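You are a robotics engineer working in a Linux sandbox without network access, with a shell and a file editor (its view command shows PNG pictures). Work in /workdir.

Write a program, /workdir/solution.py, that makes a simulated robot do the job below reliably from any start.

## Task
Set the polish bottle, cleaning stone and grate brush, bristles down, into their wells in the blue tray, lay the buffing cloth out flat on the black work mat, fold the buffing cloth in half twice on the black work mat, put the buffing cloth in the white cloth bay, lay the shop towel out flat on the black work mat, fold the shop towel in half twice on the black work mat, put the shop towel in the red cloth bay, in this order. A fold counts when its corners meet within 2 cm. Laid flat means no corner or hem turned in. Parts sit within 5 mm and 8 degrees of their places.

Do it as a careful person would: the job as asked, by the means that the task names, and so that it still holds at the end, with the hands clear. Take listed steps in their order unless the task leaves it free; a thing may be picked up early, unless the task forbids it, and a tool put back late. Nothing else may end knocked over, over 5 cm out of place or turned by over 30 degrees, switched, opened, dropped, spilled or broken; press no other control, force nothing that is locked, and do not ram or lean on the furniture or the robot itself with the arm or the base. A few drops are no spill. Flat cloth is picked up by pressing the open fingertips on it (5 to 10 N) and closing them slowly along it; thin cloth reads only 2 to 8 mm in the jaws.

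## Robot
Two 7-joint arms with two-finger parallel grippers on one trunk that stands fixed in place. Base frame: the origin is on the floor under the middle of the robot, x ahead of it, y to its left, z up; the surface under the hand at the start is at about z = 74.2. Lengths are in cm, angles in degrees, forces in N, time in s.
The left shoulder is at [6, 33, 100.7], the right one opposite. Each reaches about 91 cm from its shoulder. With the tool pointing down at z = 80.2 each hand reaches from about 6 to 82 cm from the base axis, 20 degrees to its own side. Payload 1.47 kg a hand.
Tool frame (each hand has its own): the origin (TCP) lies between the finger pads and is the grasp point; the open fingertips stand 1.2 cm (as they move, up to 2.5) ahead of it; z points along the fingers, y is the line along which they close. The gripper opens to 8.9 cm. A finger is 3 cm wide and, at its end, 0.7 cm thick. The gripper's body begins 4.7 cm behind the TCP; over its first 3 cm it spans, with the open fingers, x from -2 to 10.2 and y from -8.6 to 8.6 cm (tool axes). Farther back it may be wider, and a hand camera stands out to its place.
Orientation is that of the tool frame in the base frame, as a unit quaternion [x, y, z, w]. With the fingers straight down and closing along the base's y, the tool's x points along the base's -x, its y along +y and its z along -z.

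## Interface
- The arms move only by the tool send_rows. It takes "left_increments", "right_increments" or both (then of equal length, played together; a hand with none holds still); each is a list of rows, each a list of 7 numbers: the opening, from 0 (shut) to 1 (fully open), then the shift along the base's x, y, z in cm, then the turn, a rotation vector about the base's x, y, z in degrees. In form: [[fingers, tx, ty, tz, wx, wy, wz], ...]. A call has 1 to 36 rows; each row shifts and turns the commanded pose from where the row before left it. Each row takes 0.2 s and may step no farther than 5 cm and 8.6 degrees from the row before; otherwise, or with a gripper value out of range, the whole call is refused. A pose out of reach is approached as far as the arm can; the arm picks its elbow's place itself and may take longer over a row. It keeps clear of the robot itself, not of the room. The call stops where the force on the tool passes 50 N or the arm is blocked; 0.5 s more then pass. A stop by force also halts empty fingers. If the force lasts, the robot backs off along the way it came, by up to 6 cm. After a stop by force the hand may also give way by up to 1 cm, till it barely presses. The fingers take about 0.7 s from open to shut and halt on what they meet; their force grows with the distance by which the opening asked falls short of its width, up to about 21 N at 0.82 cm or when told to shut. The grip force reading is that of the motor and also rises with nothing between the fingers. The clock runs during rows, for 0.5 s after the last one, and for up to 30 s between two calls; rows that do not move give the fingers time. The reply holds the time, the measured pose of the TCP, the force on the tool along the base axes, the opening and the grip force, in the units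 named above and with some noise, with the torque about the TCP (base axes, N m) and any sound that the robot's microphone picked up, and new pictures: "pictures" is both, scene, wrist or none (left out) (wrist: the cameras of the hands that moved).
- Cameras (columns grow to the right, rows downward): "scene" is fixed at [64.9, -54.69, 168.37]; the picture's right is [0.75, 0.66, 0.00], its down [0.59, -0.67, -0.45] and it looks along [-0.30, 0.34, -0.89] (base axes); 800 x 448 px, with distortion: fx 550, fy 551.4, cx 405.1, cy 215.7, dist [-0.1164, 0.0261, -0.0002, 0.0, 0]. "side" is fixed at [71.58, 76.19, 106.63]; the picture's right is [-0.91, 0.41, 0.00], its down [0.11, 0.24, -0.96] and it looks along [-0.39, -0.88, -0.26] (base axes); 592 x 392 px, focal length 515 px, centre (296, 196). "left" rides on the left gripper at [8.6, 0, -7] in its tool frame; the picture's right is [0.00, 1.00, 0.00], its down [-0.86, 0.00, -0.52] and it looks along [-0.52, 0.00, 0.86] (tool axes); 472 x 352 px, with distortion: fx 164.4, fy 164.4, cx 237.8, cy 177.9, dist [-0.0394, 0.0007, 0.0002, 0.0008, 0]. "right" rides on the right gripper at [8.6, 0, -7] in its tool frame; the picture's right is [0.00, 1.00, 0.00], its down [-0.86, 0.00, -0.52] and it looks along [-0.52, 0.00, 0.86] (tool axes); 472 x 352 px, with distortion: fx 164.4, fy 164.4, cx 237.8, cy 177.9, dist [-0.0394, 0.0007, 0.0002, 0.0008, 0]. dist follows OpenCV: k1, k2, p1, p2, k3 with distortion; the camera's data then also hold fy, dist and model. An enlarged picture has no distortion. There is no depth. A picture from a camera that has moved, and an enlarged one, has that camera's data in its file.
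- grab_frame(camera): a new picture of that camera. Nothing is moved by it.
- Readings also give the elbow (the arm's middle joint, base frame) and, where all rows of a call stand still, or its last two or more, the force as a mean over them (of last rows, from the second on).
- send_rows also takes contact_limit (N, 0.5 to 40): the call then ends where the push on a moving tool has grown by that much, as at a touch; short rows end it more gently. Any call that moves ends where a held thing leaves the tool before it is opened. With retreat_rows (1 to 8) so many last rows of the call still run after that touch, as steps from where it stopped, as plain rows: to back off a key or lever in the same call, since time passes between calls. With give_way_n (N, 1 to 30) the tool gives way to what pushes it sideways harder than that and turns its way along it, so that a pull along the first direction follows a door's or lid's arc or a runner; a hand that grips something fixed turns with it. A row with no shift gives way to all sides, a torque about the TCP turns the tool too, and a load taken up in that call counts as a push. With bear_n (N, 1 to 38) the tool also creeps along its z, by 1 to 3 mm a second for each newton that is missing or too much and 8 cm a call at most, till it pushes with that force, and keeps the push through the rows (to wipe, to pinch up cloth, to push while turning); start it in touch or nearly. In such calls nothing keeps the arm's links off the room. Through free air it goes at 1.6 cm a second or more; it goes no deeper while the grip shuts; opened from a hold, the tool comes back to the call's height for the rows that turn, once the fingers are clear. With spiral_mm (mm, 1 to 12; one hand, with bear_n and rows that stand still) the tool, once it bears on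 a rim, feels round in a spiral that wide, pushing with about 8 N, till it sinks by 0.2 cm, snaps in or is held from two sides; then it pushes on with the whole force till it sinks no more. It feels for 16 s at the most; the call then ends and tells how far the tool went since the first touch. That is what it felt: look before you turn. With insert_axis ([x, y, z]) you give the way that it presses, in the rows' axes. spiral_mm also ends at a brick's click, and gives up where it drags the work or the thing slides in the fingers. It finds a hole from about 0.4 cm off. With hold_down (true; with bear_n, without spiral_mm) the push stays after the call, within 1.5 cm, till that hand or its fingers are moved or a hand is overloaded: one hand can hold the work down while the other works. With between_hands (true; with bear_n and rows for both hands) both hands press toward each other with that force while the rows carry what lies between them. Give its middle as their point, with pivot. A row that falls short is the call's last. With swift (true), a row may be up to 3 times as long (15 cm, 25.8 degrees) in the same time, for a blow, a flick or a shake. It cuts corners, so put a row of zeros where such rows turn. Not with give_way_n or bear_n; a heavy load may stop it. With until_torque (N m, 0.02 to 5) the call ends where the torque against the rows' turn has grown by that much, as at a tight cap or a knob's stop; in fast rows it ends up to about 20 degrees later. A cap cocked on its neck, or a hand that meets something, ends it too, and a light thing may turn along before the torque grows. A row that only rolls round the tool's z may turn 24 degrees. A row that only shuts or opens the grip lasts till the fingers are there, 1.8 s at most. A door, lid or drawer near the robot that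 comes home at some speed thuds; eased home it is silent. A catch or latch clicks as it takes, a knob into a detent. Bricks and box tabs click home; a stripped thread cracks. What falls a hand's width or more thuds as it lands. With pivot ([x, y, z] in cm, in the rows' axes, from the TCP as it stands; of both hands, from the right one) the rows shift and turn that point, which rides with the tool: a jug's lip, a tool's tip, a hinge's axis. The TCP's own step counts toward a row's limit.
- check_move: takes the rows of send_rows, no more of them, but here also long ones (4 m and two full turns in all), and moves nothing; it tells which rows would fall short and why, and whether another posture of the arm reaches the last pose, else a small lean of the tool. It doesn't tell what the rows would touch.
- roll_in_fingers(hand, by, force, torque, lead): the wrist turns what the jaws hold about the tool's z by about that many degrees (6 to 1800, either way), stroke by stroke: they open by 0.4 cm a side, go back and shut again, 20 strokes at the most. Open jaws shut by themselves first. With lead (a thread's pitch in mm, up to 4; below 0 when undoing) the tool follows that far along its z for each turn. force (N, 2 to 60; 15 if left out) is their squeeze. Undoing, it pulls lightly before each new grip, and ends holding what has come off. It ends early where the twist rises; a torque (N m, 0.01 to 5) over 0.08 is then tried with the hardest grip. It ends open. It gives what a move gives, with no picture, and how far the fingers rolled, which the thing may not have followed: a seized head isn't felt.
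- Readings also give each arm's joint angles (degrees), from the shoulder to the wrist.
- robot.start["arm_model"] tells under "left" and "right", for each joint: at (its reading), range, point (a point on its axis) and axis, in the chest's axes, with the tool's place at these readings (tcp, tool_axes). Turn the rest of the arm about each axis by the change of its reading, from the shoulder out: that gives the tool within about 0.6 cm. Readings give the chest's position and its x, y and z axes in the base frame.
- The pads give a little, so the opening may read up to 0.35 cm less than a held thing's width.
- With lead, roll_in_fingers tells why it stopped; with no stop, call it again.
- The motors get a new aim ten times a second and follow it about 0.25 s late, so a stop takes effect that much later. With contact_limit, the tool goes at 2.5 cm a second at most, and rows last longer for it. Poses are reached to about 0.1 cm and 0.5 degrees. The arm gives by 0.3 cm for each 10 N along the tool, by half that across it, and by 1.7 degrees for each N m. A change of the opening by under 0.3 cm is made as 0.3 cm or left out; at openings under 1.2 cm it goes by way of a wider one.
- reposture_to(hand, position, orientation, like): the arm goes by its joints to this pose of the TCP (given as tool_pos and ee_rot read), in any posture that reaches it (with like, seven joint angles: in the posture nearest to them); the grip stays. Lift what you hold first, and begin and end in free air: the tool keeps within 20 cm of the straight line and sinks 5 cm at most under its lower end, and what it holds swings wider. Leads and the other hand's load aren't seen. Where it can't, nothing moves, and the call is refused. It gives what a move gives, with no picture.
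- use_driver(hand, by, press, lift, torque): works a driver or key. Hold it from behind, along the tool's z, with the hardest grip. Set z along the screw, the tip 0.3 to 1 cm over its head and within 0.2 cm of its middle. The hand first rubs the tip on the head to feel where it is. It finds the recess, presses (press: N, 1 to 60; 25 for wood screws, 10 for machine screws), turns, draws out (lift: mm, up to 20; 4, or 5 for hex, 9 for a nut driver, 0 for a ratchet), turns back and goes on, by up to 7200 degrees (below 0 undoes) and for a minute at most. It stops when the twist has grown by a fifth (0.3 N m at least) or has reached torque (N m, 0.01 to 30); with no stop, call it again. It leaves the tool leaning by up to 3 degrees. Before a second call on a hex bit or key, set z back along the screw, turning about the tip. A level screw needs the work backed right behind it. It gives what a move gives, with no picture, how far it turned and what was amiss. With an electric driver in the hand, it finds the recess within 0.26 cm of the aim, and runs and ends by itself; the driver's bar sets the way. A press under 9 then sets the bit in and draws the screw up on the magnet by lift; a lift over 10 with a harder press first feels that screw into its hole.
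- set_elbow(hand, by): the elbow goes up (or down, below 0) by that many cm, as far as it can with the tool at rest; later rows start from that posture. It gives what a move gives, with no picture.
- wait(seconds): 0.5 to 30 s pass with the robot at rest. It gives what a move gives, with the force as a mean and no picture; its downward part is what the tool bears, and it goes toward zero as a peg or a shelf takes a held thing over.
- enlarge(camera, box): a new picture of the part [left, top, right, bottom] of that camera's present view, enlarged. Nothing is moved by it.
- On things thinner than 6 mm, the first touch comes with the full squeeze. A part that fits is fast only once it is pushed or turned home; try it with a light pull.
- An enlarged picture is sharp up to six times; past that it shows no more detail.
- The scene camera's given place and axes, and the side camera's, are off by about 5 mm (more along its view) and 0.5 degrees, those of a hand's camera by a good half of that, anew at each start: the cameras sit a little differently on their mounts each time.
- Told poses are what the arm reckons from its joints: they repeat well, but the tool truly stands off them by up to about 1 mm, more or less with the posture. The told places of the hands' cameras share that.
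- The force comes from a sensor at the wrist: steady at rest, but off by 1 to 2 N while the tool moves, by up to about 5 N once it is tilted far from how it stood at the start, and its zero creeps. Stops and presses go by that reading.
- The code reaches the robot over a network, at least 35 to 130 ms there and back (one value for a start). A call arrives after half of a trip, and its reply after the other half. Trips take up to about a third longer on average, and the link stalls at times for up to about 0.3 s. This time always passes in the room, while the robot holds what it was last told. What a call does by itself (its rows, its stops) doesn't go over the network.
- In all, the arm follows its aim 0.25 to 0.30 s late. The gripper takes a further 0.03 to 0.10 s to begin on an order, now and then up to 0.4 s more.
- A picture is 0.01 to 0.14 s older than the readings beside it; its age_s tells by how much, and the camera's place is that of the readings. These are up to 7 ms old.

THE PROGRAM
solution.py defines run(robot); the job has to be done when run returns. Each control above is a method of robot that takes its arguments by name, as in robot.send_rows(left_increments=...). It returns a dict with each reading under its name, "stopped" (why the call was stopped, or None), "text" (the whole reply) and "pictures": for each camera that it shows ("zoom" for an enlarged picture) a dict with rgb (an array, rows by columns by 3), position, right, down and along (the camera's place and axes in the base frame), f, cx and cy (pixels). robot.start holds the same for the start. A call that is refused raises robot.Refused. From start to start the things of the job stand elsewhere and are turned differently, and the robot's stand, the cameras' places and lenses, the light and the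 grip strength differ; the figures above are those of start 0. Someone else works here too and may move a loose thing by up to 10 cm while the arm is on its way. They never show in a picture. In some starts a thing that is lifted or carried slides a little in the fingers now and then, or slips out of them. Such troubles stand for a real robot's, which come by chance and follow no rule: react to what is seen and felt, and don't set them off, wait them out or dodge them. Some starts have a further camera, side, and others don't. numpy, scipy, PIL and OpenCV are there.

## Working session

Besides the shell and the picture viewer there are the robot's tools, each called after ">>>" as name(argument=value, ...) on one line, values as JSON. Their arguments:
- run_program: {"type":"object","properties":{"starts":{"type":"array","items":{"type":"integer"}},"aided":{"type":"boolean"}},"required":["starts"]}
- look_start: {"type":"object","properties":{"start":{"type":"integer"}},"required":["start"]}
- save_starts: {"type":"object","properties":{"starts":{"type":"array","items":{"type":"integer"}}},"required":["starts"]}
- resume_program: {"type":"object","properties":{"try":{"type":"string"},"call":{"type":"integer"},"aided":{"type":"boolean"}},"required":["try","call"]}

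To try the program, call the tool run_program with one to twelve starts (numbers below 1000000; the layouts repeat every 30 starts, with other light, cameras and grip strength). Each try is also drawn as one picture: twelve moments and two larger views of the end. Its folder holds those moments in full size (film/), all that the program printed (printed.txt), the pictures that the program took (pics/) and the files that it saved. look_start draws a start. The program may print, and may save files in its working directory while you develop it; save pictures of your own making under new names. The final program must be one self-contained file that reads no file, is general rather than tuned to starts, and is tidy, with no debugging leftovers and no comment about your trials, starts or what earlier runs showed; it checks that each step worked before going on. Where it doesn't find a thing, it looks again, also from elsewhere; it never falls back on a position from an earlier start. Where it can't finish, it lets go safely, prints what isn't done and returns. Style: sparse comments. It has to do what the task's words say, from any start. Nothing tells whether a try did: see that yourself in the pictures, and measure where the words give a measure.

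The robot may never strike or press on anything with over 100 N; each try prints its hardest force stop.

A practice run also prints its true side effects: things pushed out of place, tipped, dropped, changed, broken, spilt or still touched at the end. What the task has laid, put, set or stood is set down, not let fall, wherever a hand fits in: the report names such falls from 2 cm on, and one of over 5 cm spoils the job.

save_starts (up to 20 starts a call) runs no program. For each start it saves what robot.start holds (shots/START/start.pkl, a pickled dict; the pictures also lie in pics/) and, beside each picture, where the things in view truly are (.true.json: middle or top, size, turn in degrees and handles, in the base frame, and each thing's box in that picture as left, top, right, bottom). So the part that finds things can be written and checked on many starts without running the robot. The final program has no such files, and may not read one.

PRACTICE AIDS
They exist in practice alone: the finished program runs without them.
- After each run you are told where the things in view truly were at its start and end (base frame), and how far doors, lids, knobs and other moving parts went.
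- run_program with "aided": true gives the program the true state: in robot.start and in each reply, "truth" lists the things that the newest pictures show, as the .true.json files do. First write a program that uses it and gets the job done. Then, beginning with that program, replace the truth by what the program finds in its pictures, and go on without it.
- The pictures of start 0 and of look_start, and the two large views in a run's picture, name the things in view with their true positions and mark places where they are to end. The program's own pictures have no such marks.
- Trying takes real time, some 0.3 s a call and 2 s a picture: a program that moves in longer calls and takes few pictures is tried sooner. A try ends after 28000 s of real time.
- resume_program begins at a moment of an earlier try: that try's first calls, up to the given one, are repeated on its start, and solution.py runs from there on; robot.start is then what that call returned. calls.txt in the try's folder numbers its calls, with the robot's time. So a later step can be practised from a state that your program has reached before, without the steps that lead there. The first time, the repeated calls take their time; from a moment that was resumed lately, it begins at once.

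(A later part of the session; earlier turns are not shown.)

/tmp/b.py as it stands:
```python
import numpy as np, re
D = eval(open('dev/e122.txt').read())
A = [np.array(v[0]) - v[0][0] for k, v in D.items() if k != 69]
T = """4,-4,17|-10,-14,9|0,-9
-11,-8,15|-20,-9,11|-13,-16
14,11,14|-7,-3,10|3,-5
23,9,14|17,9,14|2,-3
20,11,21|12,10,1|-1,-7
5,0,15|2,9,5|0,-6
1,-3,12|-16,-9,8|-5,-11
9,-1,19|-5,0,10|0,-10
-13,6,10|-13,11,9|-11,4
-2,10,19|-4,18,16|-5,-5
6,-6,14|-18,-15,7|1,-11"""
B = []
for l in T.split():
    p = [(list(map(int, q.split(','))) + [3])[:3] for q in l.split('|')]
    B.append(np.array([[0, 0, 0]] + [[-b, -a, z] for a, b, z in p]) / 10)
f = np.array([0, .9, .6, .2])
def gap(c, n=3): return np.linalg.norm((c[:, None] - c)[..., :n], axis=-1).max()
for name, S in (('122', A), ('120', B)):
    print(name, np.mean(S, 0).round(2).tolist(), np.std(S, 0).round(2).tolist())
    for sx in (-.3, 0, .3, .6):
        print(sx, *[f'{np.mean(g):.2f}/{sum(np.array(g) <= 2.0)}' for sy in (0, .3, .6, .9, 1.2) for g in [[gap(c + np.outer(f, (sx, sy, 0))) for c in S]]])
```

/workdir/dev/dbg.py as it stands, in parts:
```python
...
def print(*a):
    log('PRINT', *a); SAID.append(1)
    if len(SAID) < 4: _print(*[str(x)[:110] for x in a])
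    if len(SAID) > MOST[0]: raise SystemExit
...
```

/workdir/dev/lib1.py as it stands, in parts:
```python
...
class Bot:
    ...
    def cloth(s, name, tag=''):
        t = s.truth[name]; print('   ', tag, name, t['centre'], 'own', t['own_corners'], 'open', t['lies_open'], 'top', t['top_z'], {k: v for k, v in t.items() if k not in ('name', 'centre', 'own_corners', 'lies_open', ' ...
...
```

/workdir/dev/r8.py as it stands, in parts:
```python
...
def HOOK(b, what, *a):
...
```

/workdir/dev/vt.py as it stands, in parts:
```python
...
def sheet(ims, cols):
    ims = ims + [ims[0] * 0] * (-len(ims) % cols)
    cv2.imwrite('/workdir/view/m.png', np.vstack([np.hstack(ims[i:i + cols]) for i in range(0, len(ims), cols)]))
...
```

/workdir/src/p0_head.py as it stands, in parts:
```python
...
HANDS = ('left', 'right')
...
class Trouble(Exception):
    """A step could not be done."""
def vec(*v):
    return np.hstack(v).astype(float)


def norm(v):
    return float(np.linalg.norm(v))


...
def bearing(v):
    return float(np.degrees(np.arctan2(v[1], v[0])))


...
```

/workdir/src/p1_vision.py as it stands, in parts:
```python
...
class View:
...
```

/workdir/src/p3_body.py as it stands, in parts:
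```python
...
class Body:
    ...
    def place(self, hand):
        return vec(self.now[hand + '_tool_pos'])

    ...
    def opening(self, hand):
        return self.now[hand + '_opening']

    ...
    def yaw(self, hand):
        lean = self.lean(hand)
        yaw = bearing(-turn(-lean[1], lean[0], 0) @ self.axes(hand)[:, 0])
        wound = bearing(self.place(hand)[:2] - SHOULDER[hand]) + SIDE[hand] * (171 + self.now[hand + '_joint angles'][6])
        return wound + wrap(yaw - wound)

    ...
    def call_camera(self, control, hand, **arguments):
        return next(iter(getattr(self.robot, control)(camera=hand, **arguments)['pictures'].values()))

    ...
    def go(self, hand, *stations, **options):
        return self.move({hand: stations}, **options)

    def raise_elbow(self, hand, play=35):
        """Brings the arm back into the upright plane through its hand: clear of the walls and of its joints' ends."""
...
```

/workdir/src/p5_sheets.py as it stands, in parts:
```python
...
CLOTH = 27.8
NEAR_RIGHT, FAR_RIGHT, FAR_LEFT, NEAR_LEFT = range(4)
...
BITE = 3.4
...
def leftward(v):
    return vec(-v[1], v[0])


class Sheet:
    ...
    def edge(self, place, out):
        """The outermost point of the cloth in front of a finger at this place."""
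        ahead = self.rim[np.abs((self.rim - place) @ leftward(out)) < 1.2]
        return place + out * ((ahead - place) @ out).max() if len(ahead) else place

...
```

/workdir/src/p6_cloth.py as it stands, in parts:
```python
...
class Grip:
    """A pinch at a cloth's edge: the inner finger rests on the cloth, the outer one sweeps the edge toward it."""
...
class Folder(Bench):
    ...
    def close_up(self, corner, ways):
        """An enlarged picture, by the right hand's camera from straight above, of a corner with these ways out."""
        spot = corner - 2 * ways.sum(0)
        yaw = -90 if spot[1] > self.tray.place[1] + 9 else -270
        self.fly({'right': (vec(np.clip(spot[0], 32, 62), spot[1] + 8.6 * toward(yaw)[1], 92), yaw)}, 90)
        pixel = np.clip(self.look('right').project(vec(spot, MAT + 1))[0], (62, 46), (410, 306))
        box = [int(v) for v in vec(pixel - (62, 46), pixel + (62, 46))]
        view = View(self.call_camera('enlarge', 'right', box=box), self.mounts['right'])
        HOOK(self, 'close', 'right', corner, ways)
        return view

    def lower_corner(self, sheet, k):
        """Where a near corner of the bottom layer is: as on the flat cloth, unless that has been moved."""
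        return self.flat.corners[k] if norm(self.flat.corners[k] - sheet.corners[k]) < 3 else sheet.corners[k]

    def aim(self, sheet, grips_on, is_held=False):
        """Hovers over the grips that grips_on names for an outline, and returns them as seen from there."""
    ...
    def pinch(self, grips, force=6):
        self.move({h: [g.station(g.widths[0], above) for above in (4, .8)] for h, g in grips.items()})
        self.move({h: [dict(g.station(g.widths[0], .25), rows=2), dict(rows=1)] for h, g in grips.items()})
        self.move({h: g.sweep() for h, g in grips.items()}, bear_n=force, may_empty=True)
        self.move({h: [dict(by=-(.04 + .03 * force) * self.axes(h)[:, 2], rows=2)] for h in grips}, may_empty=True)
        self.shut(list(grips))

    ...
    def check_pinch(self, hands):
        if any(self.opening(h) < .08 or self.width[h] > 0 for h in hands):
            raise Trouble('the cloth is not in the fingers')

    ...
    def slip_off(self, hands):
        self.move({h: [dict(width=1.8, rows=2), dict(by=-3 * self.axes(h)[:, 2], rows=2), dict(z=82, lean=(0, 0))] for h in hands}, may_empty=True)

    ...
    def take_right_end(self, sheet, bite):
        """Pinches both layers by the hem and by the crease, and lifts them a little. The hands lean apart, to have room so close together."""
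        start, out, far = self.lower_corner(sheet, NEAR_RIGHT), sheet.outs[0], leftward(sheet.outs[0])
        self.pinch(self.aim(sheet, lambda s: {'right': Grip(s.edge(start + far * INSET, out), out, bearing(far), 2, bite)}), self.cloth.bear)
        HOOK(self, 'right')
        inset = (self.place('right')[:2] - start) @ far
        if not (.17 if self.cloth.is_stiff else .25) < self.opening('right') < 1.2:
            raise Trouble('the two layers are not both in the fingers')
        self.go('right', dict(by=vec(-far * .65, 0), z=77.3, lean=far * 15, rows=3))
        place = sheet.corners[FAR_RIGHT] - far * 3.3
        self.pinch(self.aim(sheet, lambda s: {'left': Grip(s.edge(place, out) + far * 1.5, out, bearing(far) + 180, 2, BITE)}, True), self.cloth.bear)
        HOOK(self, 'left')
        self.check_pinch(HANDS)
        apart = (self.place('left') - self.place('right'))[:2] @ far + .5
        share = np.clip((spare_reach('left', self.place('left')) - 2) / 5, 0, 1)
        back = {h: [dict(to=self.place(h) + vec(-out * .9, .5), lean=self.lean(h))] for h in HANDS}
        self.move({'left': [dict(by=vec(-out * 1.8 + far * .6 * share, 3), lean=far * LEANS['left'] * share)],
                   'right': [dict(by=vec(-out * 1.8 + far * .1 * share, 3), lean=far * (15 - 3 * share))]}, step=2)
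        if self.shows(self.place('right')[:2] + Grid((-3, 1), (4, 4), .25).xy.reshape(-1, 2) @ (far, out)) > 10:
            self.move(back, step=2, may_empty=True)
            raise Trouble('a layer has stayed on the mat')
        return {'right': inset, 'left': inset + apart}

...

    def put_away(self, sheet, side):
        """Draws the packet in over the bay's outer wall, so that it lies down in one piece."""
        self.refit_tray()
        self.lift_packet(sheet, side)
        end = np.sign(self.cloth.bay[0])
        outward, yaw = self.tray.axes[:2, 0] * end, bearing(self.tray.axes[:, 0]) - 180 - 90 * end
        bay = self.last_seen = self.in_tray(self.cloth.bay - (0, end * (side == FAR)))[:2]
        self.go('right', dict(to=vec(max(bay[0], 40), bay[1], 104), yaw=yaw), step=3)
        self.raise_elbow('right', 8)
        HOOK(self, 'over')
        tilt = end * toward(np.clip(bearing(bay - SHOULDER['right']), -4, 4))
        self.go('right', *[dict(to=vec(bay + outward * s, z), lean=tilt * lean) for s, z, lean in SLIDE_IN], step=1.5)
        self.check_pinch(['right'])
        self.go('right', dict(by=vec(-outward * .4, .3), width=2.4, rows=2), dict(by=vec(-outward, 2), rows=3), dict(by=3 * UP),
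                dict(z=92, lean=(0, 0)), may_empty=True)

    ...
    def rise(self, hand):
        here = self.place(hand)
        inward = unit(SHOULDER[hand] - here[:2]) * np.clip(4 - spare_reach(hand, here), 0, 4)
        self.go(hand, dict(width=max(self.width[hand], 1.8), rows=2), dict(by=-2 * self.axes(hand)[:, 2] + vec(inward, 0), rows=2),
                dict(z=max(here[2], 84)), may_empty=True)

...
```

```bash
cd /workdir; cat >> /tmp/b.py <<'E'
print()
for name, S in (('122', A), ('120', B)):
    for d2, d3, y2, sx, sy in ((0,0,0,0,0),(0,-.4,0,0,0),(.4,-.4,0,0,0),(.4,-.4,0,0,.4),(.4,-.6,0,0,.4),(.4,-.4,-.5,0,.4),(.4,-.4,-.5,0,.7),(0,-.6,0,0,.4)):
        g = [gap(c + np.array([[0,0,0],[0,0,0],[d2,y2,0],[d3,0,0]]) + np.outer(f, (sx, sy, 0))) for c in S]
        h = [gap(c + np.array([[0,0,0],[0,0,0],[d2,y2,0],[d3,0,0]]) + np.outer(f, (sx, sy, 0)), 2) for c in S]
        print(name, d2, d3, y2, sx, sy, f'{np.mean(g):.2f}/{sum(np.array(g) <= 2.0)}  xy {np.mean(h):.2f}/{sum(np.array(h) <= 2.0)}')
G = [np.array(v[1]) - v[1][0] for k, v in D.items()]
print('towel', np.mean(G, 0).round(2).tolist(), np.std(G, 0).round(2).tolist())
E
python3 /tmp/b.py | tail -18; python3 dev/tb.py 117,118,120 yellow fold1,fold2 | cut -c1-200
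```

```text
122 0 0 0 0 0 2.26/4  xy 2.03/5
122 0 -0.4 0 0 0 2.15/4  xy 1.83/6
122 0.4 -0.4 0 0 0 2.12/4  xy 1.73/8
122 0.4 -0.4 0 0 0.4 2.00/6  xy 1.60/9
122 0.4 -0.6 0 0 0.4 1.98/6  xy 1.56/9
122 0.4 -0.4 -0.5 0 0.4 2.00/5  xy 1.68/7
122 0.4 -0.4 -0.5 0 0.7 1.95/5  xy 1.64/9
122 0 -0.6 0 0 0.4 2.01/5  xy 1.70/7
120 0 0 0 0 0 2.36/3  xy 2.09/5
120 0 -0.4 0 0 0 2.33/3  xy 2.00/6
120 0.4 -0.4 0 0 0 2.38/2  xy 2.01/4
120 0.4 -0.4 0 0 0.4 2.40/2  xy 2.02/4
120 0.4 -0.6 0 0 0.4 2.39/2  xy 2.00/4
120 0.4 -0.4 -0.5 0 0.4 2.25/2  xy 1.84/6
120 0.4 -0.4 -0.5 0 0.7 2.28/2  xy 1.85/4
120 0 -0.6 0 0 0.4 2.32/2  xy 1.96/5
towel [[0.0, 0.0, 0.0], [-0.35, -0.02, 0.55], [-0.16, -0.26, 0.17], [-0.55, -0.07, 0.26]] [[0.0, 0.0, 0.0], [0.38, 0.62, 0.21], [0.46, 0.65, 0.11], [0.82, 0.91, 0.31]]
 0 1:[-0.2,0.4,1.2][0.6,0.0,1.1] fol(-2,-2,13|-1,7,9|-2,-3)1.3
 1 1:[-0.2,0.3,1.2][0.5,-0.1,1.2] fol(-6,-3,13|0,4,9|-5,-2)1.5
 2 1:[-0.1,0.4,1.2][0.2,-0.2,1.1] fol(-9,-5,13|-3,6,9|-2,-3)1.7
 3 1:[-0.2,0.4,1.2][-0.1,0.0,1.1] fol(-4,-5,15|0,0,11|-5,1)1.6
 4 1:[0.1,0.2,1.4][0.5,-0.3,1.2] fol(-4,-16,17|1,9,12|-1,-5)2.6
 7 1:[-0.2,0.1,1.2][0.6,-0.2,1.0] fol(-5,1,12|0,8,10|-7,-2)1.6
 8 1:[-0.1,0.2,1.2][0.5,-0.2,1.2] fol(-2,-5,13|-1,10,6|-1,-6)1.7
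 9 1:[-0.2,0.4,1.2][0.5,-0.1,1.2] fol(-2,-4,13|5,-1,9|-1,-6)1.4
10 1:[-0.2,0.4,1.2][0.3,-0.1,1.2] fol(-1,-7,15|4,2,11|-1,-5)1.7
11 1:[-0.1,0.4,1.2][0.4,-0.2,1.1] fol(-12,-6,13|-7,5,10|-4,-4)1.9
14 1:[-0.3,0.4,1.2][0.2,-0.2,1.2] fol(0,-7,16|3,6,11|0,-3)1.7
15 1:[-0.3,0.2,1.2][0.3,-0.2,1.2] fol(2,-7,15|7,2,10|1,-3)1.7
 0 1:[0.7,0.2,1.2][0.0,-0.1,1.2] fol(7,-7,12|11,-6,8|1,-5)1.6
 1 1:[0.7,0.0,1.4][0.0,-0.4,1.1] fol(1,-4,14|3,6,10|-1,-6)1.6
 2 1:[0.4,0.0,1.2][0.0,-0.5,1.0] fol(7,-4,12|8,1,5|4,-6)1.4
 3 1:[0.2,0.4,1.5][-0.1,-0.3,1.1] fol(13,0,11|2,8,2|14,-10)2.2
 5
 6 1:[0.5,0.1,1.2][-0.3,-0.4,1.1] fol(-109,-96,18|-7,15,-2|3,-9)15.2
 8 1:[0.4,0.4,1.4][0.1,0.0,1.1] fol(-1,-15,16|7,-4,7|-1,-1)2.2
 9 1:[0.0,0.4,1.5][0.1,-0.2,1.1] fol(-4,5,20|-10,24,5|3,-2)2.9
12 1:[1.0,0.1,1.5][0.1,-0.3,1.1] 1:[1.5,0.4,1.5][0.0,-0.5,1.1] 1:[0.4,-0.6,1.9][0.1,-0.7,1.1] fol(17,-11,16|-3,13,-1|7,-5)3.6
13 1:[0.6,0.4,1.2][-0.5,0.1,1.1] fol(-8,3,16|-9,17,7|5,-3)2.5 fol(-4,3,15|-14,21,7|4,-1)2.9 fol(17,7,14|6,33,4|15,4)3.4 fol(13,-2,13|6,30,3|16,3)3.4
16 1:[0.1,0.0,1.3][0.1,-0.4,1.1] fol(1,-5,13|7,5,8|1,-6)1.5
17 1:[0.8,0.0,1.4][0.0,-0.3,1.1] fol(-94,-107,11|-2,-4,3|-5,-2)14.3
18 1:[-0.4,0.5,1.2][0.1,0.0,1.2] fol(-8,-12,15|2,2,10|3,-6)2.1
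19 1:[-0.5,0.4,1.2][0.5,-0.2,1.2] fol(-2,-7,16|6,2,11|-6,1)1.8
20 1:[-0.2,0.3,1.3][0.7,-0.3,1.1] fol(-2,-3,15|1,3,11|-7,-3)1.5
21 1:[-0.3,0.5,1.2][0.3,0.1,1.2] fol(-5,-22,15|4,-2,12|-2,-5)2.7
22 1:[-0.1,0.2,1.3][0.6,-0.2,1.0] fol(1,-20,13|-1,-1,2|-4,-4)2.4
23 1:[-0.4,0.6,1.4][0.9,0.0,1.0] fol(-3,-2,12|6,0,9|-5,-3)1.4
24 1:[-0.3,0.3,1.2][-0.1,-0.2,1.2] fol(-2,-3,14|4,4,10|-3,1)1.4
25 1:[-0.3,0.2,1.2][0.6,0.0,1.1] fol(0,-20,16|2,-1,9|-2,-3)2.6
26 1:[-0.3,0.3,1.3][0.4,-0.3,1.2] fol(-7,-10,13|3,0,11|-8,0)1.8
27 1:[-0.2,0.3,1.2][0.6,-0.3,1.1] fol(4,-10,16|5,2,10|-3,-5)1.9 fol(6,-11,14|6,1,9|-2,-5)1.9
28 1:[-0.4,0.3,1.2][0.3,0.2,1.2] fol(1,-5,13|10,0,10|1,0)1.4
29 1:[-0.4,0.0,1.2][-0.2,-0.5,1.2] fol(-5,-7,14|3,7,10|7,-7)1.7
```

```bash
cd /workdir; cat > /tmp/c.py <<'E'
import glob, re, ast, numpy as np
for tint in ('yellow', 'green'):
    R = []
    for f in sorted(glob.glob('runs/1[12][0-9]_start*/log.txt')):
        prev = None
        for l in open(f):
            m = re.match(rf'RESULT +steps {tint} true (\S+) z (\S+) max (\S+) seen (\S+) shift (\S+)', l)
            if m:
                t, z, s, sh = (np.array(ast.literal_eval(m[i])) for i in (1, 2, 4, 5))
                if prev is not None and np.abs(t - prev[0]).max() > 1: R.append((f[5:16], prev[1], t - prev[0], z - prev[2], prev[0], prev[3]))
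                prev = t, sh, z, s
    for r in R: print(tint, r[0], 'shift', r[1], 'd', r[2].tolist(), 'dz', r[3], 'before', r[4].tolist(), 'seen top', r[5][0])
    X = np.array([[*r[1], 1] for r in R]); 
    for k in range(3):
        Y = np.array([r[2][k] for r in R]); c = np.linalg.lstsq(X, Y, rcond=None)[0]; print(k, c.T.round(2).tolist(), (Y - X @ c).std(0).round(1))
E
python3 /tmp/c.py
```

```text
yellow 120_start18 shift [20 20] d [[13, 13], [2, 2], [1, 0]] dz [ 1 -1 -2] before [[-14, -19], [-16, 8], [-10, 0]] seen top [-21 -19]
yellow 120_start18 shift [-2  4] d [[-3, 2], [0, 0], [0, 0]] dz [1 0 0] before [[-1, -6], [-14, 10], [-9, 0]] seen top [ 0 -7]
yellow 120_start19 shift [20 20] d [[14, 15], [3, 2], [1, 0]] dz [ 2 -1  0] before [[-18, -20], [-11, 12], [-17, 13]] seen top [-21 -20]
yellow 120_start19 shift [-2 18] d [[-4, 16], [-1, 6], [0, 0]] dz [-1  0 -2] before [[-4, -5], [-8, 14], [-16, 13]] seen top [-4 -5]
yellow 120_start20 shift [20  6] d [[19, 0], [9, 0], [5, -1]] dz [-1 -2 -1] before [[-15, -7], [-13, 8], [-10, -2]] seen top [-22  -7]
yellow 120_start20 shift [ 4 -2] d [[4, -3], [0, -1], [0, 0]] dz [0 0 0] before [[4, -7], [-4, 8], [-5, -3]] seen top [ 2 -6]
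yellow 120_start21 shift [16  0] d [[13, -3], [0, -2], [6, 0]] dz [ 1  3 -1] before [[-11, -14], [9, -12], [-10, -2]] seen top [-12 -12]
yellow 120_start21 shift [14 -6] d [[7, -5], [0, -2], [1, 0]] dz [-1  0  1] before [[2, -17], [9, -14], [-4, -2]] seen top [-4 -9]
yellow 120_start22 shift [20 20] d [[16, 9], [5, 6], [3, 3]] dz [ 4 -7 -3] before [[-11, -23], [4, -18], [-11, -1]] seen top [-20 -22]
yellow 120_start22 shift [2 6] d [[0, -2], [0, 0], [0, -1]] dz [0 0 0] before [[5, -14], [9, -12], [-8, 2]] seen top [  3 -20]
yellow 120_start23 shift [20  2] d [[20, -2], [9, 0], [6, 0]] dz [ 2 -1  1] before [[-20, -3], [0, -2], [-12, 0]] seen top [-20  -2]
yellow 120_start24 shift [ 20 -12] d [[23, -16], [1, 0], [1, -1]] dz [ 3  0 -1] before [[-23, 4], [-9, 10], [-11, 3]] seen top [-21  10]
yellow 120_start24 shift [-2 12] d [[-3, 11], [-1, 6], [-1, 3]] dz [-1  0  0] before [[0, -12], [-8, 10], [-10, 2]] seen top [  2 -12]
yellow 120_start25 shift [20 20] d [[13, 11], [6, 5], [1, 0]] dz [ 2  0 -1] before [[-14, -20], [-6, 0], [-11, 0]] seen top [-21 -26]
yellow 120_start26 shift [20 20] d [[5, 6], [-1, 1], [0, 0]] dz [12 -1 -2] before [[-6, -41], [-2, -35], [-14, -2]] seen top [-23 -39]
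yellow 120_start26 shift [-10  20] d [[-5, 17], [6, 15], [0, 2]] dz [-3 -5 -1] before [[-1, -35], [-3, -34], [-14, -2]] seen top [  2 -34]
yellow 120_start27 shift [20  0] d [[18, -2], [15, -2], [5, -2]] dz [ 1  0 -1] before [[-27, -1], [-9, -10], [-5, -8]] seen top [-26  -1]
yellow 120_start27 shift [ 16 -10] d [[15, -10], [5, -1], [4, -1]] dz [-1 -1 -1] before [[-9, -3], [6, -12], [0, -10]] seen top [-7 -3]
yellow 120_start28 shift [20 20] d [[19, 18], [14, -1], [3, 0]] dz [ 1  7 -1] before [[-24, -16], [-2, 5], [-10, 5]] seen top [-22 -16]
yellow 120_start28 shift [18  6] d [[15, 0], [6, 0], [2, 0]] dz [ 4 -1 -1] before [[-5, 2], [12, 4], [-7, 5]] seen top [-2 -4]
yellow 120_start29 shift [12  6] d [[12, 2], [0, 0], [0, 0]] dz [0 0 0] before [[-23, -8], [-17, 17], [-11, -2]] seen top [-21  -9]
0 [[0.8, -0.15, 1.17], [-0.16, 0.8, -0.87]] [3.3 2.7]
1 [[0.21, 0.05, 0.61], [-0.2, 0.21, 2.45]] [4.2 2.5]
2 [[0.12, -0.05, 0.65], [-0.04, 0.05, 0.2]] [1.7 1. ]
green 120_start18 shift [ 20 -10] d [[22, -9], [20, -8], [7, 1]] dz [ 0  2 -9] before [[-24, 2], [-23, 0], [3, -20]] seen top [-24   3]
green 120_start18 shift [ 16 -16] d [[18, -15], [17, -11], [10, -9]] dz [-1 -1 -3] before [[-2, -7], [-3, -8], [10, -19]] seen top [-4 -6]
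green 120_start19 shift [20 20] d [[19, 4], [11, 0], [6, -1]] dz [-7 -3  6] before [[-20, -48], [-18, -45], [13, -13]] seen top [-32 -43]
green 120_start19 shift [12 20] d [[2, 16], [3, 8], [1, 5]] dz [-2 -2  4] before [[-1, -44], [-7, -45], [19, -14]] seen top [ -7 -41]
green 120_start21 shift [20 -4] d [[19, -4], [14, -4], [11, -3]] dz [1 1 0] before [[-25, 2], [-9, 4], [-5, -10]] seen top [-24   1]
green 120_start22 shift [20 20] d [[14, 20], [13, 16], [8, 7]] dz [-1 -1  2] before [[-22, -19], [-19, -16], [4, -24]] seen top [-25 -17]
green 120_start22 shift [ 20 -20] d [[20, -16], [18, -15], [0, -5]] dz [1 0 4] before [[-8, 1], [-6, 0], [12, -17]] seen top [-10   3]
green 120_start23 shift [20 14] d [[18, 9], [16, 9], [10, 7]] dz [-1  0 -3] before [[-14, -29], [-12, -32], [6, -17]] seen top [-15 -29]
green 120_start23 shift [14 12] d [[11, 9], [11, 7], [8, 4]] dz [-2 -1 -1] before [[4, -20], [4, -23], [16, -10]] seen top [  2 -19]
green 120_start25 shift [18 -8] d [[20, -8], [14, -6], [7, -3]] dz [-2  2 -6] before [[-22, 3], [-21, 13], [-10, 4]] seen top [-22   3]
green 120_start25 shift [0 6] d [[-1, 3], [-1, 3], [-1, 0]] dz [ 0 -1  0] before [[-2, -5], [-7, 7], [-3, 1]] seen top [-2 -6]
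green 120_start26 shift [16  0] d [[15, -2], [10, -2], [9, -1]] dz [ 0 -1  0] before [[-16, 2], [-10, 4], [-11, 5]] seen top [-16  -1]
green 120_start27 shift [20  0] d [[19, -4], [8, -1], [5, -1]] dz [ 6 -3  0] before [[-19, -2], [-4, -7], [-11, 12]] seen top [-19  -2]
green 120_start27 shift [ 6 -4] d [[4, -4], [0, -3], [2, -2]] dz [3 2 1] before [[0, -6], [4, -8], [-6, 11]] seen top [-2 -5]
green 120_start28 shift [20 20] d [[19, 17], [13, 10], [11, 10]] dz [-3 -2 -3] before [[-22, -19], [-14, -4], [-14, 6]] seen top [-23 -19]
green 120_start28 shift [ 0 18] d [[-3, 16], [-2, 14], [-3, 5]] dz [1 2 3] before [[-3, -2], [-1, 6], [-3, 16]] seen top [-4 -3]
green 120_start29 shift [  6 -16] d [[10, -15], [4, -5], [1, 0]] dz [ 2 -7  1] before [[-8, 13], [-14, 27], [-6, 4]] seen top [-9 13]
0 [[1.01, -0.16, -0.99], [-0.08, 0.8, -0.34]] [2.2 3.1]
1 [[0.82, -0.13, -1.69], [-0.2, 0.56, 1.9]] [2.7 3.2]
2 [[0.47, 0.03, -1.56], [0.01, 0.27, -0.11]] [2.9 2.9]
```

```bash
cd /workdir; cat > /tmp/d.py <<'E'
import numpy as np, itertools
from numpy.linalg import norm
rng = np.random.default_rng(0)
RAW = np.array([[[-14,-19],[-16,8],[-10,0]],[[-18,-20],[-11,12],[-17,13]],[[-15,-7],[-13,8],[-10,-2]],[[-11,-14],[9,-12],[-10,-2]],[[-11,-23],[4,-18],[-11,-1]],[[-20,-3],[0,-2],[-12,0]],
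 [[-23,4],[-9,10],[-11,3]],[[-14,-20],[-6,0],[-11,0]],[[-27,-1],[-9,-10],[-5,-8]],[[-24,-16],[-2,5],[-10,5]],[[-23,-8],[-17,17],[-11,-2]]]) / 10
M = [np.array([[.8,-.15],[-.16,.8]]), np.array([[.21,.05],[-.1,.21]]), np.array([[.12,-.05],[-.04,.05]])]
def gap(p): return norm(p[:, None] - p, axis=-1).max()
def grid(L): 
    a = np.arange(-L, L + .01, .2); return np.array(list(itertools.product(a, a)))
def best(corners, follow, rise, L):
    S = grid(L); P = corners[None] + follow[None, :, None] * S[:, None]
    P = np.concatenate([P, np.broadcast_to(rise[None, :, None], P.shape[:2] + (1,))], -1)
    g = norm(P[:, :, None] - P[:, None], axis=-1).max((1, 2)) + .04 * norm(S, axis=1)
    return S[g.argmin()]
def sim(c, fb=.6, ft=.9, rise=(.9, .6), L=2, cross=0, py=0, stop=1.3, mingain=.25, n=3, px=1.6, ghost=None):
    c = c.copy(); k = 0
    for again in range(n):
        allc = np.r_[c, [[0, 0]]]
        top = c[0] + (-.15, .15) + rng.normal(0, .35, 2)
        aside, ahead = allc[(allc @ (.6, 1)).argmax()] + rng.normal(0, .12, 2), allc[(allc @ (1, .45)).argmax()] + rng.normal(0, .12, 2)
        top[1] -= py
        if not again:
            first, lowest = (aside, ahead), [ahead]; top[0] = min(top[0], ahead[0] - px)
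        else:
            lowest = [p for p in first if max((p - aside) @ (.6, 1), (p - ahead) @ (1, .45)) < .3] or lowest
        between = [p for p in (aside, ahead) if min(norm(p - l) for l in lowest) > .4]
        extra = [lowest[0] + ghost] if ghost else []
        corners = np.array([top] + between + lowest + extra); follow = np.r_[ft, [fb] * len(between), [0] * len(lowest + extra)]
        r = np.r_[rise[0], [rise[1]] * len(between), [0] * len(lowest + extra)]
        s = best(corners, follow, r, L)
        gain = gap(corners) - gap(corners + np.outer(follow, s))
        if ghost: gain = gap(np.c_[corners, r]) - gap(np.c_[corners + np.outer(follow, s), r]); 
        if not stop < gap(corners) < 6 or gain < mingain: break
        s = s + cross * s[::-1]; k += 1
        sc = min(norm(s) / 2, 1)
        c += np.array([m @ s for m in M]) + rng.normal(0, 1, (3, 2)) * np.array([[.3, .27], [.4, .25], [.17, .1]]) * sc + [[0, -.1], [0, 0], [0, 0]]
    allc = np.r_[c, [[0, 0]]]
    return gap(np.c_[allc, [1.5, .8, .3, 0]]), gap(allc), k
def test(trim=0, **kw):
    R = np.array([sim(RAW[i % len(RAW)] + rng.normal(0, .3, (3, 2)) + [[0, 0], [0, 0], [trim, 0]], **kw) for i in range(330)])
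    print(trim, kw, f'3D {R[:,0].mean():.2f} {np.mean(R[:,0] <= 2):.2f}  xy {R[:,1].mean():.2f} {np.mean(R[:,1] <= 2):.2f}  strokes {R[:,2].mean():.1f}')
test()
test(.35)
test(.35, fb=.2, ft=.8)
test(.35, fb=.2, ft=.8, cross=.2)
test(.35, fb=.2, ft=.8, cross=.2, py=.25)
test(.35, fb=.2, ft=.8, cross=.2, py=.25, rise=(1.5, .8))
test(.35, fb=.2, ft=.8, cross=.2, py=.25, rise=(1.5, .8), L=2.6)
test(.35, fb=.2, ft=.8, cross=.2, py=.25, rise=(1.5, .8), L=2.6, stop=1.0, mingain=.15)
test(.35, fb=.2, ft=.8, cross=.2, py=.25, rise=(1.5, .8), L=2.6, stop=1.0, mingain=.1, ghost=(-.7, 0))
test(.35, fb=.2, ft=.8, cross=.2, py=.25, rise=(1.5, .8), L=2.6, stop=1.3, mingain=.1, ghost=(-.7, 0))
test(.6, fb=.2, ft=.8, cross=.2, py=.25, rise=(1.5, .8), L=2.6, stop=1.3, mingain=.1, ghost=(-.5, 0))
R = np.array([[gap(np.c_[np.r_[c[1:], [[0,0]]], [.8,.3,0]]), gap(np.r_[c[1:], [[0,0]]])] for c in RAW + [[0,0],[0,0],[.35,0]]]); print('limit', R.mean(0), (R <= 2).mean(0))
E
python3 /tmp/d.py
```

```text
0 {} 3D 2.22 0.43  xy 1.99 0.55  strokes 1.6
0.35 {} 3D 2.10 0.48  xy 1.83 0.60  strokes 1.6
0.35 {'fb': 0.2, 'ft': 0.8} 3D 2.10 0.49  xy 1.82 0.65  strokes 1.6
0.35 {'fb': 0.2, 'ft': 0.8, 'cross': 0.2} 3D 2.15 0.47  xy 1.90 0.57  strokes 1.6
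0.35 {'fb': 0.2, 'ft': 0.8, 'cross': 0.2, 'py': 0.25} 3D 2.09 0.51  xy 1.84 0.60  strokes 1.5
0.35 {'fb': 0.2, 'ft': 0.8, 'cross': 0.2, 'py': 0.25, 'rise': (1.5, 0.8)} 3D 2.08 0.50  xy 1.84 0.61  strokes 1.5
0.35 {'fb': 0.2, 'ft': 0.8, 'cross': 0.2, 'py': 0.25, 'rise': (1.5, 0.8), 'L': 2.6} 3D 2.06 0.51  xy 1.80 0.62  strokes 1.4
0.35 {'fb': 0.2, 'ft': 0.8, 'cross': 0.2, 'py': 0.25, 'rise': (1.5, 0.8), 'L': 2.6, 'stop': 1.0, 'mingain': 0.15} 3D 2.06 0.53  xy 1.83 0.65  strokes 1.8
0.35 {'fb': 0.2, 'ft': 0.8, 'cross': 0.2, 'py': 0.25, 'rise': (1.5, 0.8), 'L': 2.6, 'stop': 1.0, 'mingain': 0.1, 'ghost': (-0.7, 0)} 3D 2.05 0.54  xy 1.79 0.64  strokes 2.2
0.35 {'fb': 0.2, 'ft': 0.8, 'cross': 0.2, 'py': 0.25, 'rise': (1.5, 0.8), 'L': 2.6, 'stop': 1.3, 'mingain': 0.1, 'ghost': (-0.7, 0)} 3D 2.05 0.54  xy 1.78 0.66  strokes 1.9
0.6 {'fb': 0.2, 'ft': 0.8, 'cross': 0.2, 'py': 0.25, 'rise': (1.5, 0.8), 'L': 2.6, 'stop': 1.3, 'mingain': 0.1, 'ghost': (-0.5, 0)} 3D 2.01 0.58  xy 1.74 0.66  strokes 2.1
limit [1.65813301 1.51133092] [0.81818182 0.81818182]
```

```bash
cd /workdir; cp src/p6_cloth.py dev/p6_122.py; cp src/p5_sheets.py dev/p5_122.py; python3 - <<'E'
import re
f = 'src/p6_cloth.py'; s = open(f).read()
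def sub(a, b):
    global s
    assert s.count(a) == 1, a
    s = s.replace(a, b)
sub("""        start, out, far = self.lower_corner(sheet, NEAR_RIGHT), sheet.outs[0], leftward(sheet.outs[0])
""", """        out = sheet.outs[0] if sheet.outs[0] @ self.flat.outs[0] > .99 else self.flat.outs[0]
        start, far = self.lower_corner(sheet, NEAR_RIGHT), leftward(out)
""")
sub("""        place = sheet.corners[FAR_RIGHT] - far * 3.3
        self.pinch(self.aim(sheet, lambda s: {'left': Grip(s.edge(place, out) + far * 1.5, out, bearing(far) + 180, 2, BITE)}, True), self.cloth.bear)
        HOOK(self, 'left')
        self.check_pinch(HANDS)
""", """        place = start + far * (max((sheet.corners[FAR_RIGHT] - start) @ far, CLOTH / 2 - 1) - 3.3)
        for _ in range(3):
            self.pinch(self.aim(sheet, lambda s: {'left': Grip(s.edge(place, out) + far * 1.5, out, bearing(far) + 180, 2, BITE)}, True),
                       self.cloth.bear)
            HOOK(self, 'left')
            if self.opening('left') > .08 or self.opening('right') < .08:
                break
            self.doubts += 1
            self.slip_off(['left'])
        self.check_pinch(HANDS)
""")
sub("""        self.go('right', dict(to=vec(max(bay[0], 40), bay[1], 104), yaw=yaw), step=3)
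        self.raise_elbow('right', 8)
""", """        self.carry_packet(vec(max(bay[0], 40), bay[1], 104), yaw)
""")
sub("""    def put_away(self, sheet, side):
""", """    def carry_packet(self, place, yaw):
        \"\"\"Goes there in two stretches, with the elbow raised after each; a stretch that ends early is taken up again.\"\"\"
        for share, play in ((.55, 20), (1, 8), (1, 8)):
            here, turned = self.place('right'), self.yaw('right')
            if norm(place - here) < 1.2:
                return
            try:
                self.go('right', dict(to=here + share * (place - here), yaw=turned + share * (yaw - turned)), step=3)
            except Trouble:
                self.check_pinch(['right'])
            self.raise_elbow('right', play)
        if norm(place - self.place('right')) > 1.2:
            raise Trouble('the way to the bay is blocked')

    def put_away(self, sheet, side):
""")
sub("""        view = View(self.call_camera('enlarge', 'right', box=box), self.mounts['right'])
        HOOK(self, 'close', 'right', corner, ways)
        return view
""", """        HOOK(self, 'close', 'right', corner, ways)
        return View(self.call_camera('enlarge', 'right', box=box), self.mounts['right'])
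""")
open(f, 'w').write(s)
E
grep -n "close" dev/r8.py | head; cat dev/r8.py | head -150
```

```text
17:    if what == 'close': log('CLOSE2', b.cloth.tint, STAGE[0], a[0], CALLS[0], a[1].round(2).tolist(), a[2].round(3).tolist()); return
22:    if what in ('loose', 'drawn', 'closed') and PEEK:
trace(Folder, 'untuck', 'unroll', 'draw_out', 'unhook', 'crimp', 'true_up', 'square_up', 'withdraw', 'iron', 'scoop', 'settle', 'lift_packet')
STAGE = ['']
J = lambda a: str(np.round(a, 1).tolist()).replace(' ', '')
def line4(cloth):
    c = true(cloth); D = np.linalg.norm(c[:, None] - c, axis=-1); H = np.linalg.norm((c[:, None] - c)[..., :2], axis=-1)
    return f'c0 {J(c[0])} rel {J(c[1:] - c[0])} max {D.max():.1f} xy {H.max():.1f}'
def SEEN(b, what, *a):
    c = true(b.cloth)[:, :2]
    if what == 'corners':
        ends, bottom, ways, gap, shift = a
        log('RESULT   corners', f'gap {gap:.1f} shift {J(shift)} err c0 {J(ways @ (bottom - c[0]))}', *[f'c{k + 1} {J(e - ways @ (c[k + 1] - bottom))}' for k, e in enumerate(ends)])
    elif what == 'steps':
        corners, corner, ways, shift = a; T = (c - corner) @ np.linalg.inv(ways); C = true(b.cloth); mm = lambda x: str(np.round(x * 10).astype(int).tolist()).replace(' ', '')
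        log('RESULT   steps', b.cloth.tint, 'true', mm(T[1:] - T[0]), 'z', mm(C[1:, 2] - C[0, 2]), f'max {widest_gap(C):.1f}', 'seen', mm(corners - T[0]), 'shift', mm(shift))
    else: log('RESULT  ', what, *[x if isinstance(x, str) else J(x) for x in a])
def HOOK(b, what, *a):
    if what == 'close': log('CLOSE2', b.cloth.tint, STAGE[0], a[0], CALLS[0], a[1].round(2).tolist(), a[2].round(3).tolist()); return
    if what in ('scooped', 'over', 'unbrushed'):
        tr(b); log('RESULT', b.cloth.tint, what, '#%d' % CALLS[0], line4(b.cloth))
        if what == 'over' and PEEK: peek(b, b.place('right') - 7 * UP, 11, 'scene')
        return
    if what in ('loose', 'drawn', 'closed') and PEEK:
        tr(b); log('RESULT', b.cloth.tint, what, '#%d' % CALLS[0], line4(b.cloth), b.force('right'))
    if what in ('loose', 'drawn'): return
    if what == 'right': zoom(b, 'right', (170, 130, 302, 230))
    log('RESULT   hook', what, 'op', b.opening('right'), b.opening('left'), 'gf', b.now['right_gripper_force'])
def STEP(b, what, s):
    cloth = b.cloth; STAGE[0] = what
    if s is None: tr(b)
    c = true(cloth); D = np.linalg.norm(c[:, None] - c, axis=-1)
    if what in ('fold2', 'bay', 'square'): line = line4(cloth)
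    elif what == 'fold1': line = f'{J(c[2] - c[1])} {J(c[3] - c[0])} max {max(D[1, 2], D[0, 3]):.1f}'
    else: line = f"open {TRUTH[cloth.name]['lies_open']} top {TRUTH[cloth.name]['top_z']} {J(c)}"
    log('RESULT', cloth.tint, what, '#%d' % CALLS[0], line)
    if s: log('RESULT   seen', f'area {s.area:.0f} sides {s.sides.round(1)} gaps {s.gaps.round(1)} corners {J(s.corners)}'); state(b)
PEEK = False
def run(robot):
    b = Folder(Spy(robot)); BENCH[0] = b; MOST[0] = 12
    v = min(POSES, key=lambda p: norm(vec(p[1]) - vec(robot.start['right_tool_pos'], robot.start['left_tool_pos'])))[0]; log('RESULT variant', VARIANTS[v % len(VARIANTS)]); [setattr(CLOTHS[k[0] == 'g'], k[2:], x) for k, x in VARIANTS[v % len(VARIANTS)].items()]
    try:
        views = b.survey()
        for part in PARTS: b.stow(part, views)
        b.park('right'); b.calibrate_left(); state(b)
        for cloth in CLOTHS: log('RESULT packed', b.pack(cloth))
        b.back_off()
    except Exception: print(traceback.format_exc()[-100:]); log(traceback.format_exc())
```

```bash
cd /workdir; grep -n "reposture\|over #" runs/117_start9/log.txt | cut -c1-260 | tail -8; grep -n -B12 "yellow over" runs/117_start9/log.txt | cut -c1-300; sed -n 1,80p dev/lib1.py | cut -c1-220; cat dev/mk.sh
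```

```text
474:RESULT yellow over #194 c0 [41.0,-36.1,88.7] rel [[0.8,1.0,1.5],[1.0,1.2,-0.9],[-0.1,0.4,0.9]] max 2.4 xy 1.6
795:RESULT green over #378 c0 [55.3,-35.5,88.5] rel [[1.4,0.4,3.2],[0.2,0.6,0.3],[0.6,-1.1,1.0]] max 3.5 xy 1.7
462-   #187 t333.4 send  l [41.95 38.02 97.98] F[-0.4, 0.6, 0.4] op 0.0 gf 22.4 ey 33 j7 -5 J[-1, -21, -6, 136, -3] 
463-   #188 t335.4 send  r [41.01 15.23 85.77] F[0.1, 0.3, 0.3] op 0.23 gf 27.2 ey -16 j7 -36 J[56, 33, -4, 89, 7] 
464-   #189 look right
465-      true [[34.2,20.4,74.3],[34.4,19.5,75.5],[33.8,20.0,75.2],[34.6,19.6,74.4]] d [1.5 0.8 1.2 0.9 1.1 1.1] open 0.16 top 85.1
466-RESULT   behind 0.0 120
467-   #190 t338.4 send  r [ 36.    14.59 103.97] F[-0.5, -0.1, -0.4] op 0.23 gf 27.9 ey -21 j7 -28 J[61, 17, -3, 83, 1] 
468-   #191 t340.0 send  r [ 36.03  14.61 104.  ] F[-0.3, 0.1, -0.2] op 0.23 gf 27.5 ey -21 j7 6 J[63, 17, -6, 83, 2] 
469-   #192 t344.2 send  r [ 39.94 -31.39 103.95] F[-0.2, 0.0, -0.5] op 0.23 gf 27.8 ey -41 j7 105 J[34, -30, -24, 130, -13] 
470-   #193 t345.4 repo {'hand': 'right', 'position': [39.94, -31.39, 103.95], 'orientation': [0.708, -0.706, 0.003, 0.002], 'like': [2.715884100570399, -27.797799937381082, 0.0, 130.5, 0.0, 78.0, 104.9]} r [ 39.91 -31.34 103.97] F[0.1, -0.1, -0.3] op 0.23 gf 27.8 ey -35 j7 96 J[11, -28, -7, 131, -4
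471-TAG 
472-   #194 look right
473-      true [[41.0,-36.1,88.7],[41.8,-35.1,90.2],[42.0,-34.9,87.8],[40.9,-35.7,89.6]] d [2.  2.4 2.3 1.  1.8 1.2] open 0.08 top 103.0
474:RESULT yellow over #194 c0 [41.0,-36.1,88.7] rel [[0.8,1.0,1.5],[1.0,1.2,-0.9],[-0.1,0.4,0.9]] max 2.4 xy 1.6
import numpy as np, cv2, time, pickle, os
from scipy.spatial.transform import Rotation as Rot
np.set_printoptions(precision=2, suppress=True, linewidth=200)
DOWN = np.diag([-1., 1., -1.])
H = ('left', 'right')
SH = {'left': np.array([6, 33.]), 'right': np.array([6, -33.])}
def Rz(a): return Rot.from_euler('z', a, degrees=True).as_matrix()
def ori(yaw, lean=(0, 0)):
    "lean: horizontal vector, direction in which the fingers point, length in degrees"
    return Rot.from_rotvec([lean[1], -lean[0], 0], degrees=True).as_matrix() @ Rz(yaw) @ DOWN
def heading(h, p):
    d = np.array(p[:2]) - SH[h]; return np.degrees(np.arctan2(d[1], d[0]))
def pick_yaw(h, p, yaw, period=180, near=None):
    hd = heading(h, p); lo, hi = (hd + 5, hd + 340) if h == 'left' else (hd - 340, hd - 5)
    c = [yaw + k * period for k in range(-8, 9) if lo <= yaw + k * period <= hi]
    return min(c, key=lambda a: abs(a - (near if near is not None else (lo + hi) / 2)))
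class Bot:
    def __init__(s, robot):
        s.r = robot; s.last = robot.start; s.truth = {}; s.t0 = time.time()
        s.grip = {h: 1. if robot.start[h + '_opening'] > 8.5 else (0. if robot.start[h + '_opening'] < 1 else robot.start[h + '_opening'] / 8.9) for h in H}
        s.take(robot.start); s.n = 0
    def take(s, r):
        if 'left_tool_pos' in r: s.last = r
        for t in r.get('truth', []) or []: s.truth[t['name']] = t
        return r
    def pos(s, h): return np.array(s.last[h + '_tool_pos'], float)
    def R(s, h): return Rot.from_quat(s.last[h + '_ee_rot']).as_matrix()
    def lean(s, h):
        z = s.R(h)[:, 2]; n = np.hypot(z[0], z[1])
        return z[:2] / max(n, 1e-9) * np.degrees(np.arctan2(n, -z[2]))
    def yaw(s, h):
        x = (ori(0, s.lean(h)) @ DOWN).T @ s.R(h)[:, 0]; a = np.degrees(np.arctan2(-x[1], -x[0]))
        j7 = s.last[h + '_joint angles'][6]; hd = heading(h, s.pos(h))
        guess = hd + 177 + j7 if h == 'left' else hd - 165 - j7
        return a + 360 * round((guess - a) / 360)
    def show(s, tag, hs=H):
        r = s.last
        print(tag, 't', r['time_s'], f'real {time.time()-s.t0:.0f}', 'stop', r['stopped'] and r['stopped'][28:60], *[f"| {h[0]} {s.pos(h)} yaw {s.yaw(h):.1f} F {r[h+'_ft_force']} op {r[h+'_opening']} gf {r[h+'_gripper_fo
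    def rows(s, **kw):
        n = max(len(kw.get(h + '_increments', [])) for h in H)
        for i in range(0, n, 36):
            k = dict(kw)
            for h in H:
                if h + '_increments' in k:
                    k[h + '_increments'] = [[float(v) for v in row] for row in k[h + '_increments'][i:i + 36]]
                    s.grip[h] = k[h + '_increments'][-1][0]
            r = s.take(s.r.send_rows(**k))
            if r['stopped']: break
        return r
    def path(s, paths, step=4., turn=8., **kw):
        "paths: hand -> list of dict(p, yaw, lean, g, n)"
        out = {h: [] for h in paths}
        cur = {h: dict(p=s.pos(h), yaw=s.yaw(h), lean=s.lean(h), g=s.grip[h]) for h in paths}
        for i in range(len(next(iter(paths.values())))):
            nxt = {}; n = 1
            for h, p in paths.items():
                c = cur[h]; q = dict(c); q.update({k: (np.array(v, float) if k in ('p', 'lean') else v) for k, v in p[i].items() if v is not None})
                if 'd' in q: q['p'] = q['p'] + q.pop('d')
                if 'z' in q: q['p'] = np.r_[q['p'][:2], q.pop('z')]
                n = max(n, q.pop('n', 1), int(np.ceil(np.linalg.norm(q['p'] - c['p']) / step - 1e-6)), int(np.ceil((abs(q['yaw'] - c['yaw']) + np.linalg.norm(q['lean'] - c['lean'])) / turn)))
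                nxt[h] = q
            for h, q in nxt.items():
                c = cur[h]; R0 = ori(c['yaw'], c['lean'])
                for k in range(1, n + 1):
                    t = k / n; R1 = ori(c['yaw'] + t * (q['yaw'] - c['yaw']), c['lean'] + t * (q['lean'] - c['lean']))
                    out[h].append([c['g'] + t * (q['g'] - c['g']), *((q['p'] - c['p']) / n), *Rot.from_matrix(R1 @ R0.T).as_rotvec(degrees=True)]); R0 = R1
                    out[h][-1][0] = min(1, max(0, out[h][-1][0]))
            cur = nxt
        r = s.rows(**{h + '_increments': v for h, v in out.items()}, **kw)
        if not r['stopped'] and 'bear_n' not in kw and max(np.linalg.norm(s.pos(h) - cur[h]['p']) for h in cur) > .9: print('SHORT', {h: (cur[h]['p'], s.pos(h)) for h in cur}, r['text'][:900])
        return r
    def go(s, h, *pts, **kw): return s.path({h: list(pts)}, **kw)
    def keep(s, name, p, r):
        if name: pickle.dump(dict(p, truth=r.get('truth'), pose={k: v for k, v in s.last.items() if k != 'pictures'}), open(f'{name}.pkl', 'wb'))
        return p
    def snap(s, cam, name=None):
        r = s.take(s.r.grab_frame(camera=cam)); return s.keep(name, r['pictures'][cam], r)
    def zoom(s, cam, box, name=None):
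        r = s.take(s.r.enlarge(camera=cam, box=[int(v) for v in box])); return s.keep(name, r['pictures']['zoom'], r)
    def zoom_at(s, cam, X, rad, name=None):
cd /workdir; cat src/p[0-8]*.py dev/dbg.py "$@" > solution.py; python3 -m py_compile solution.py; rm -rf __pycache__
```

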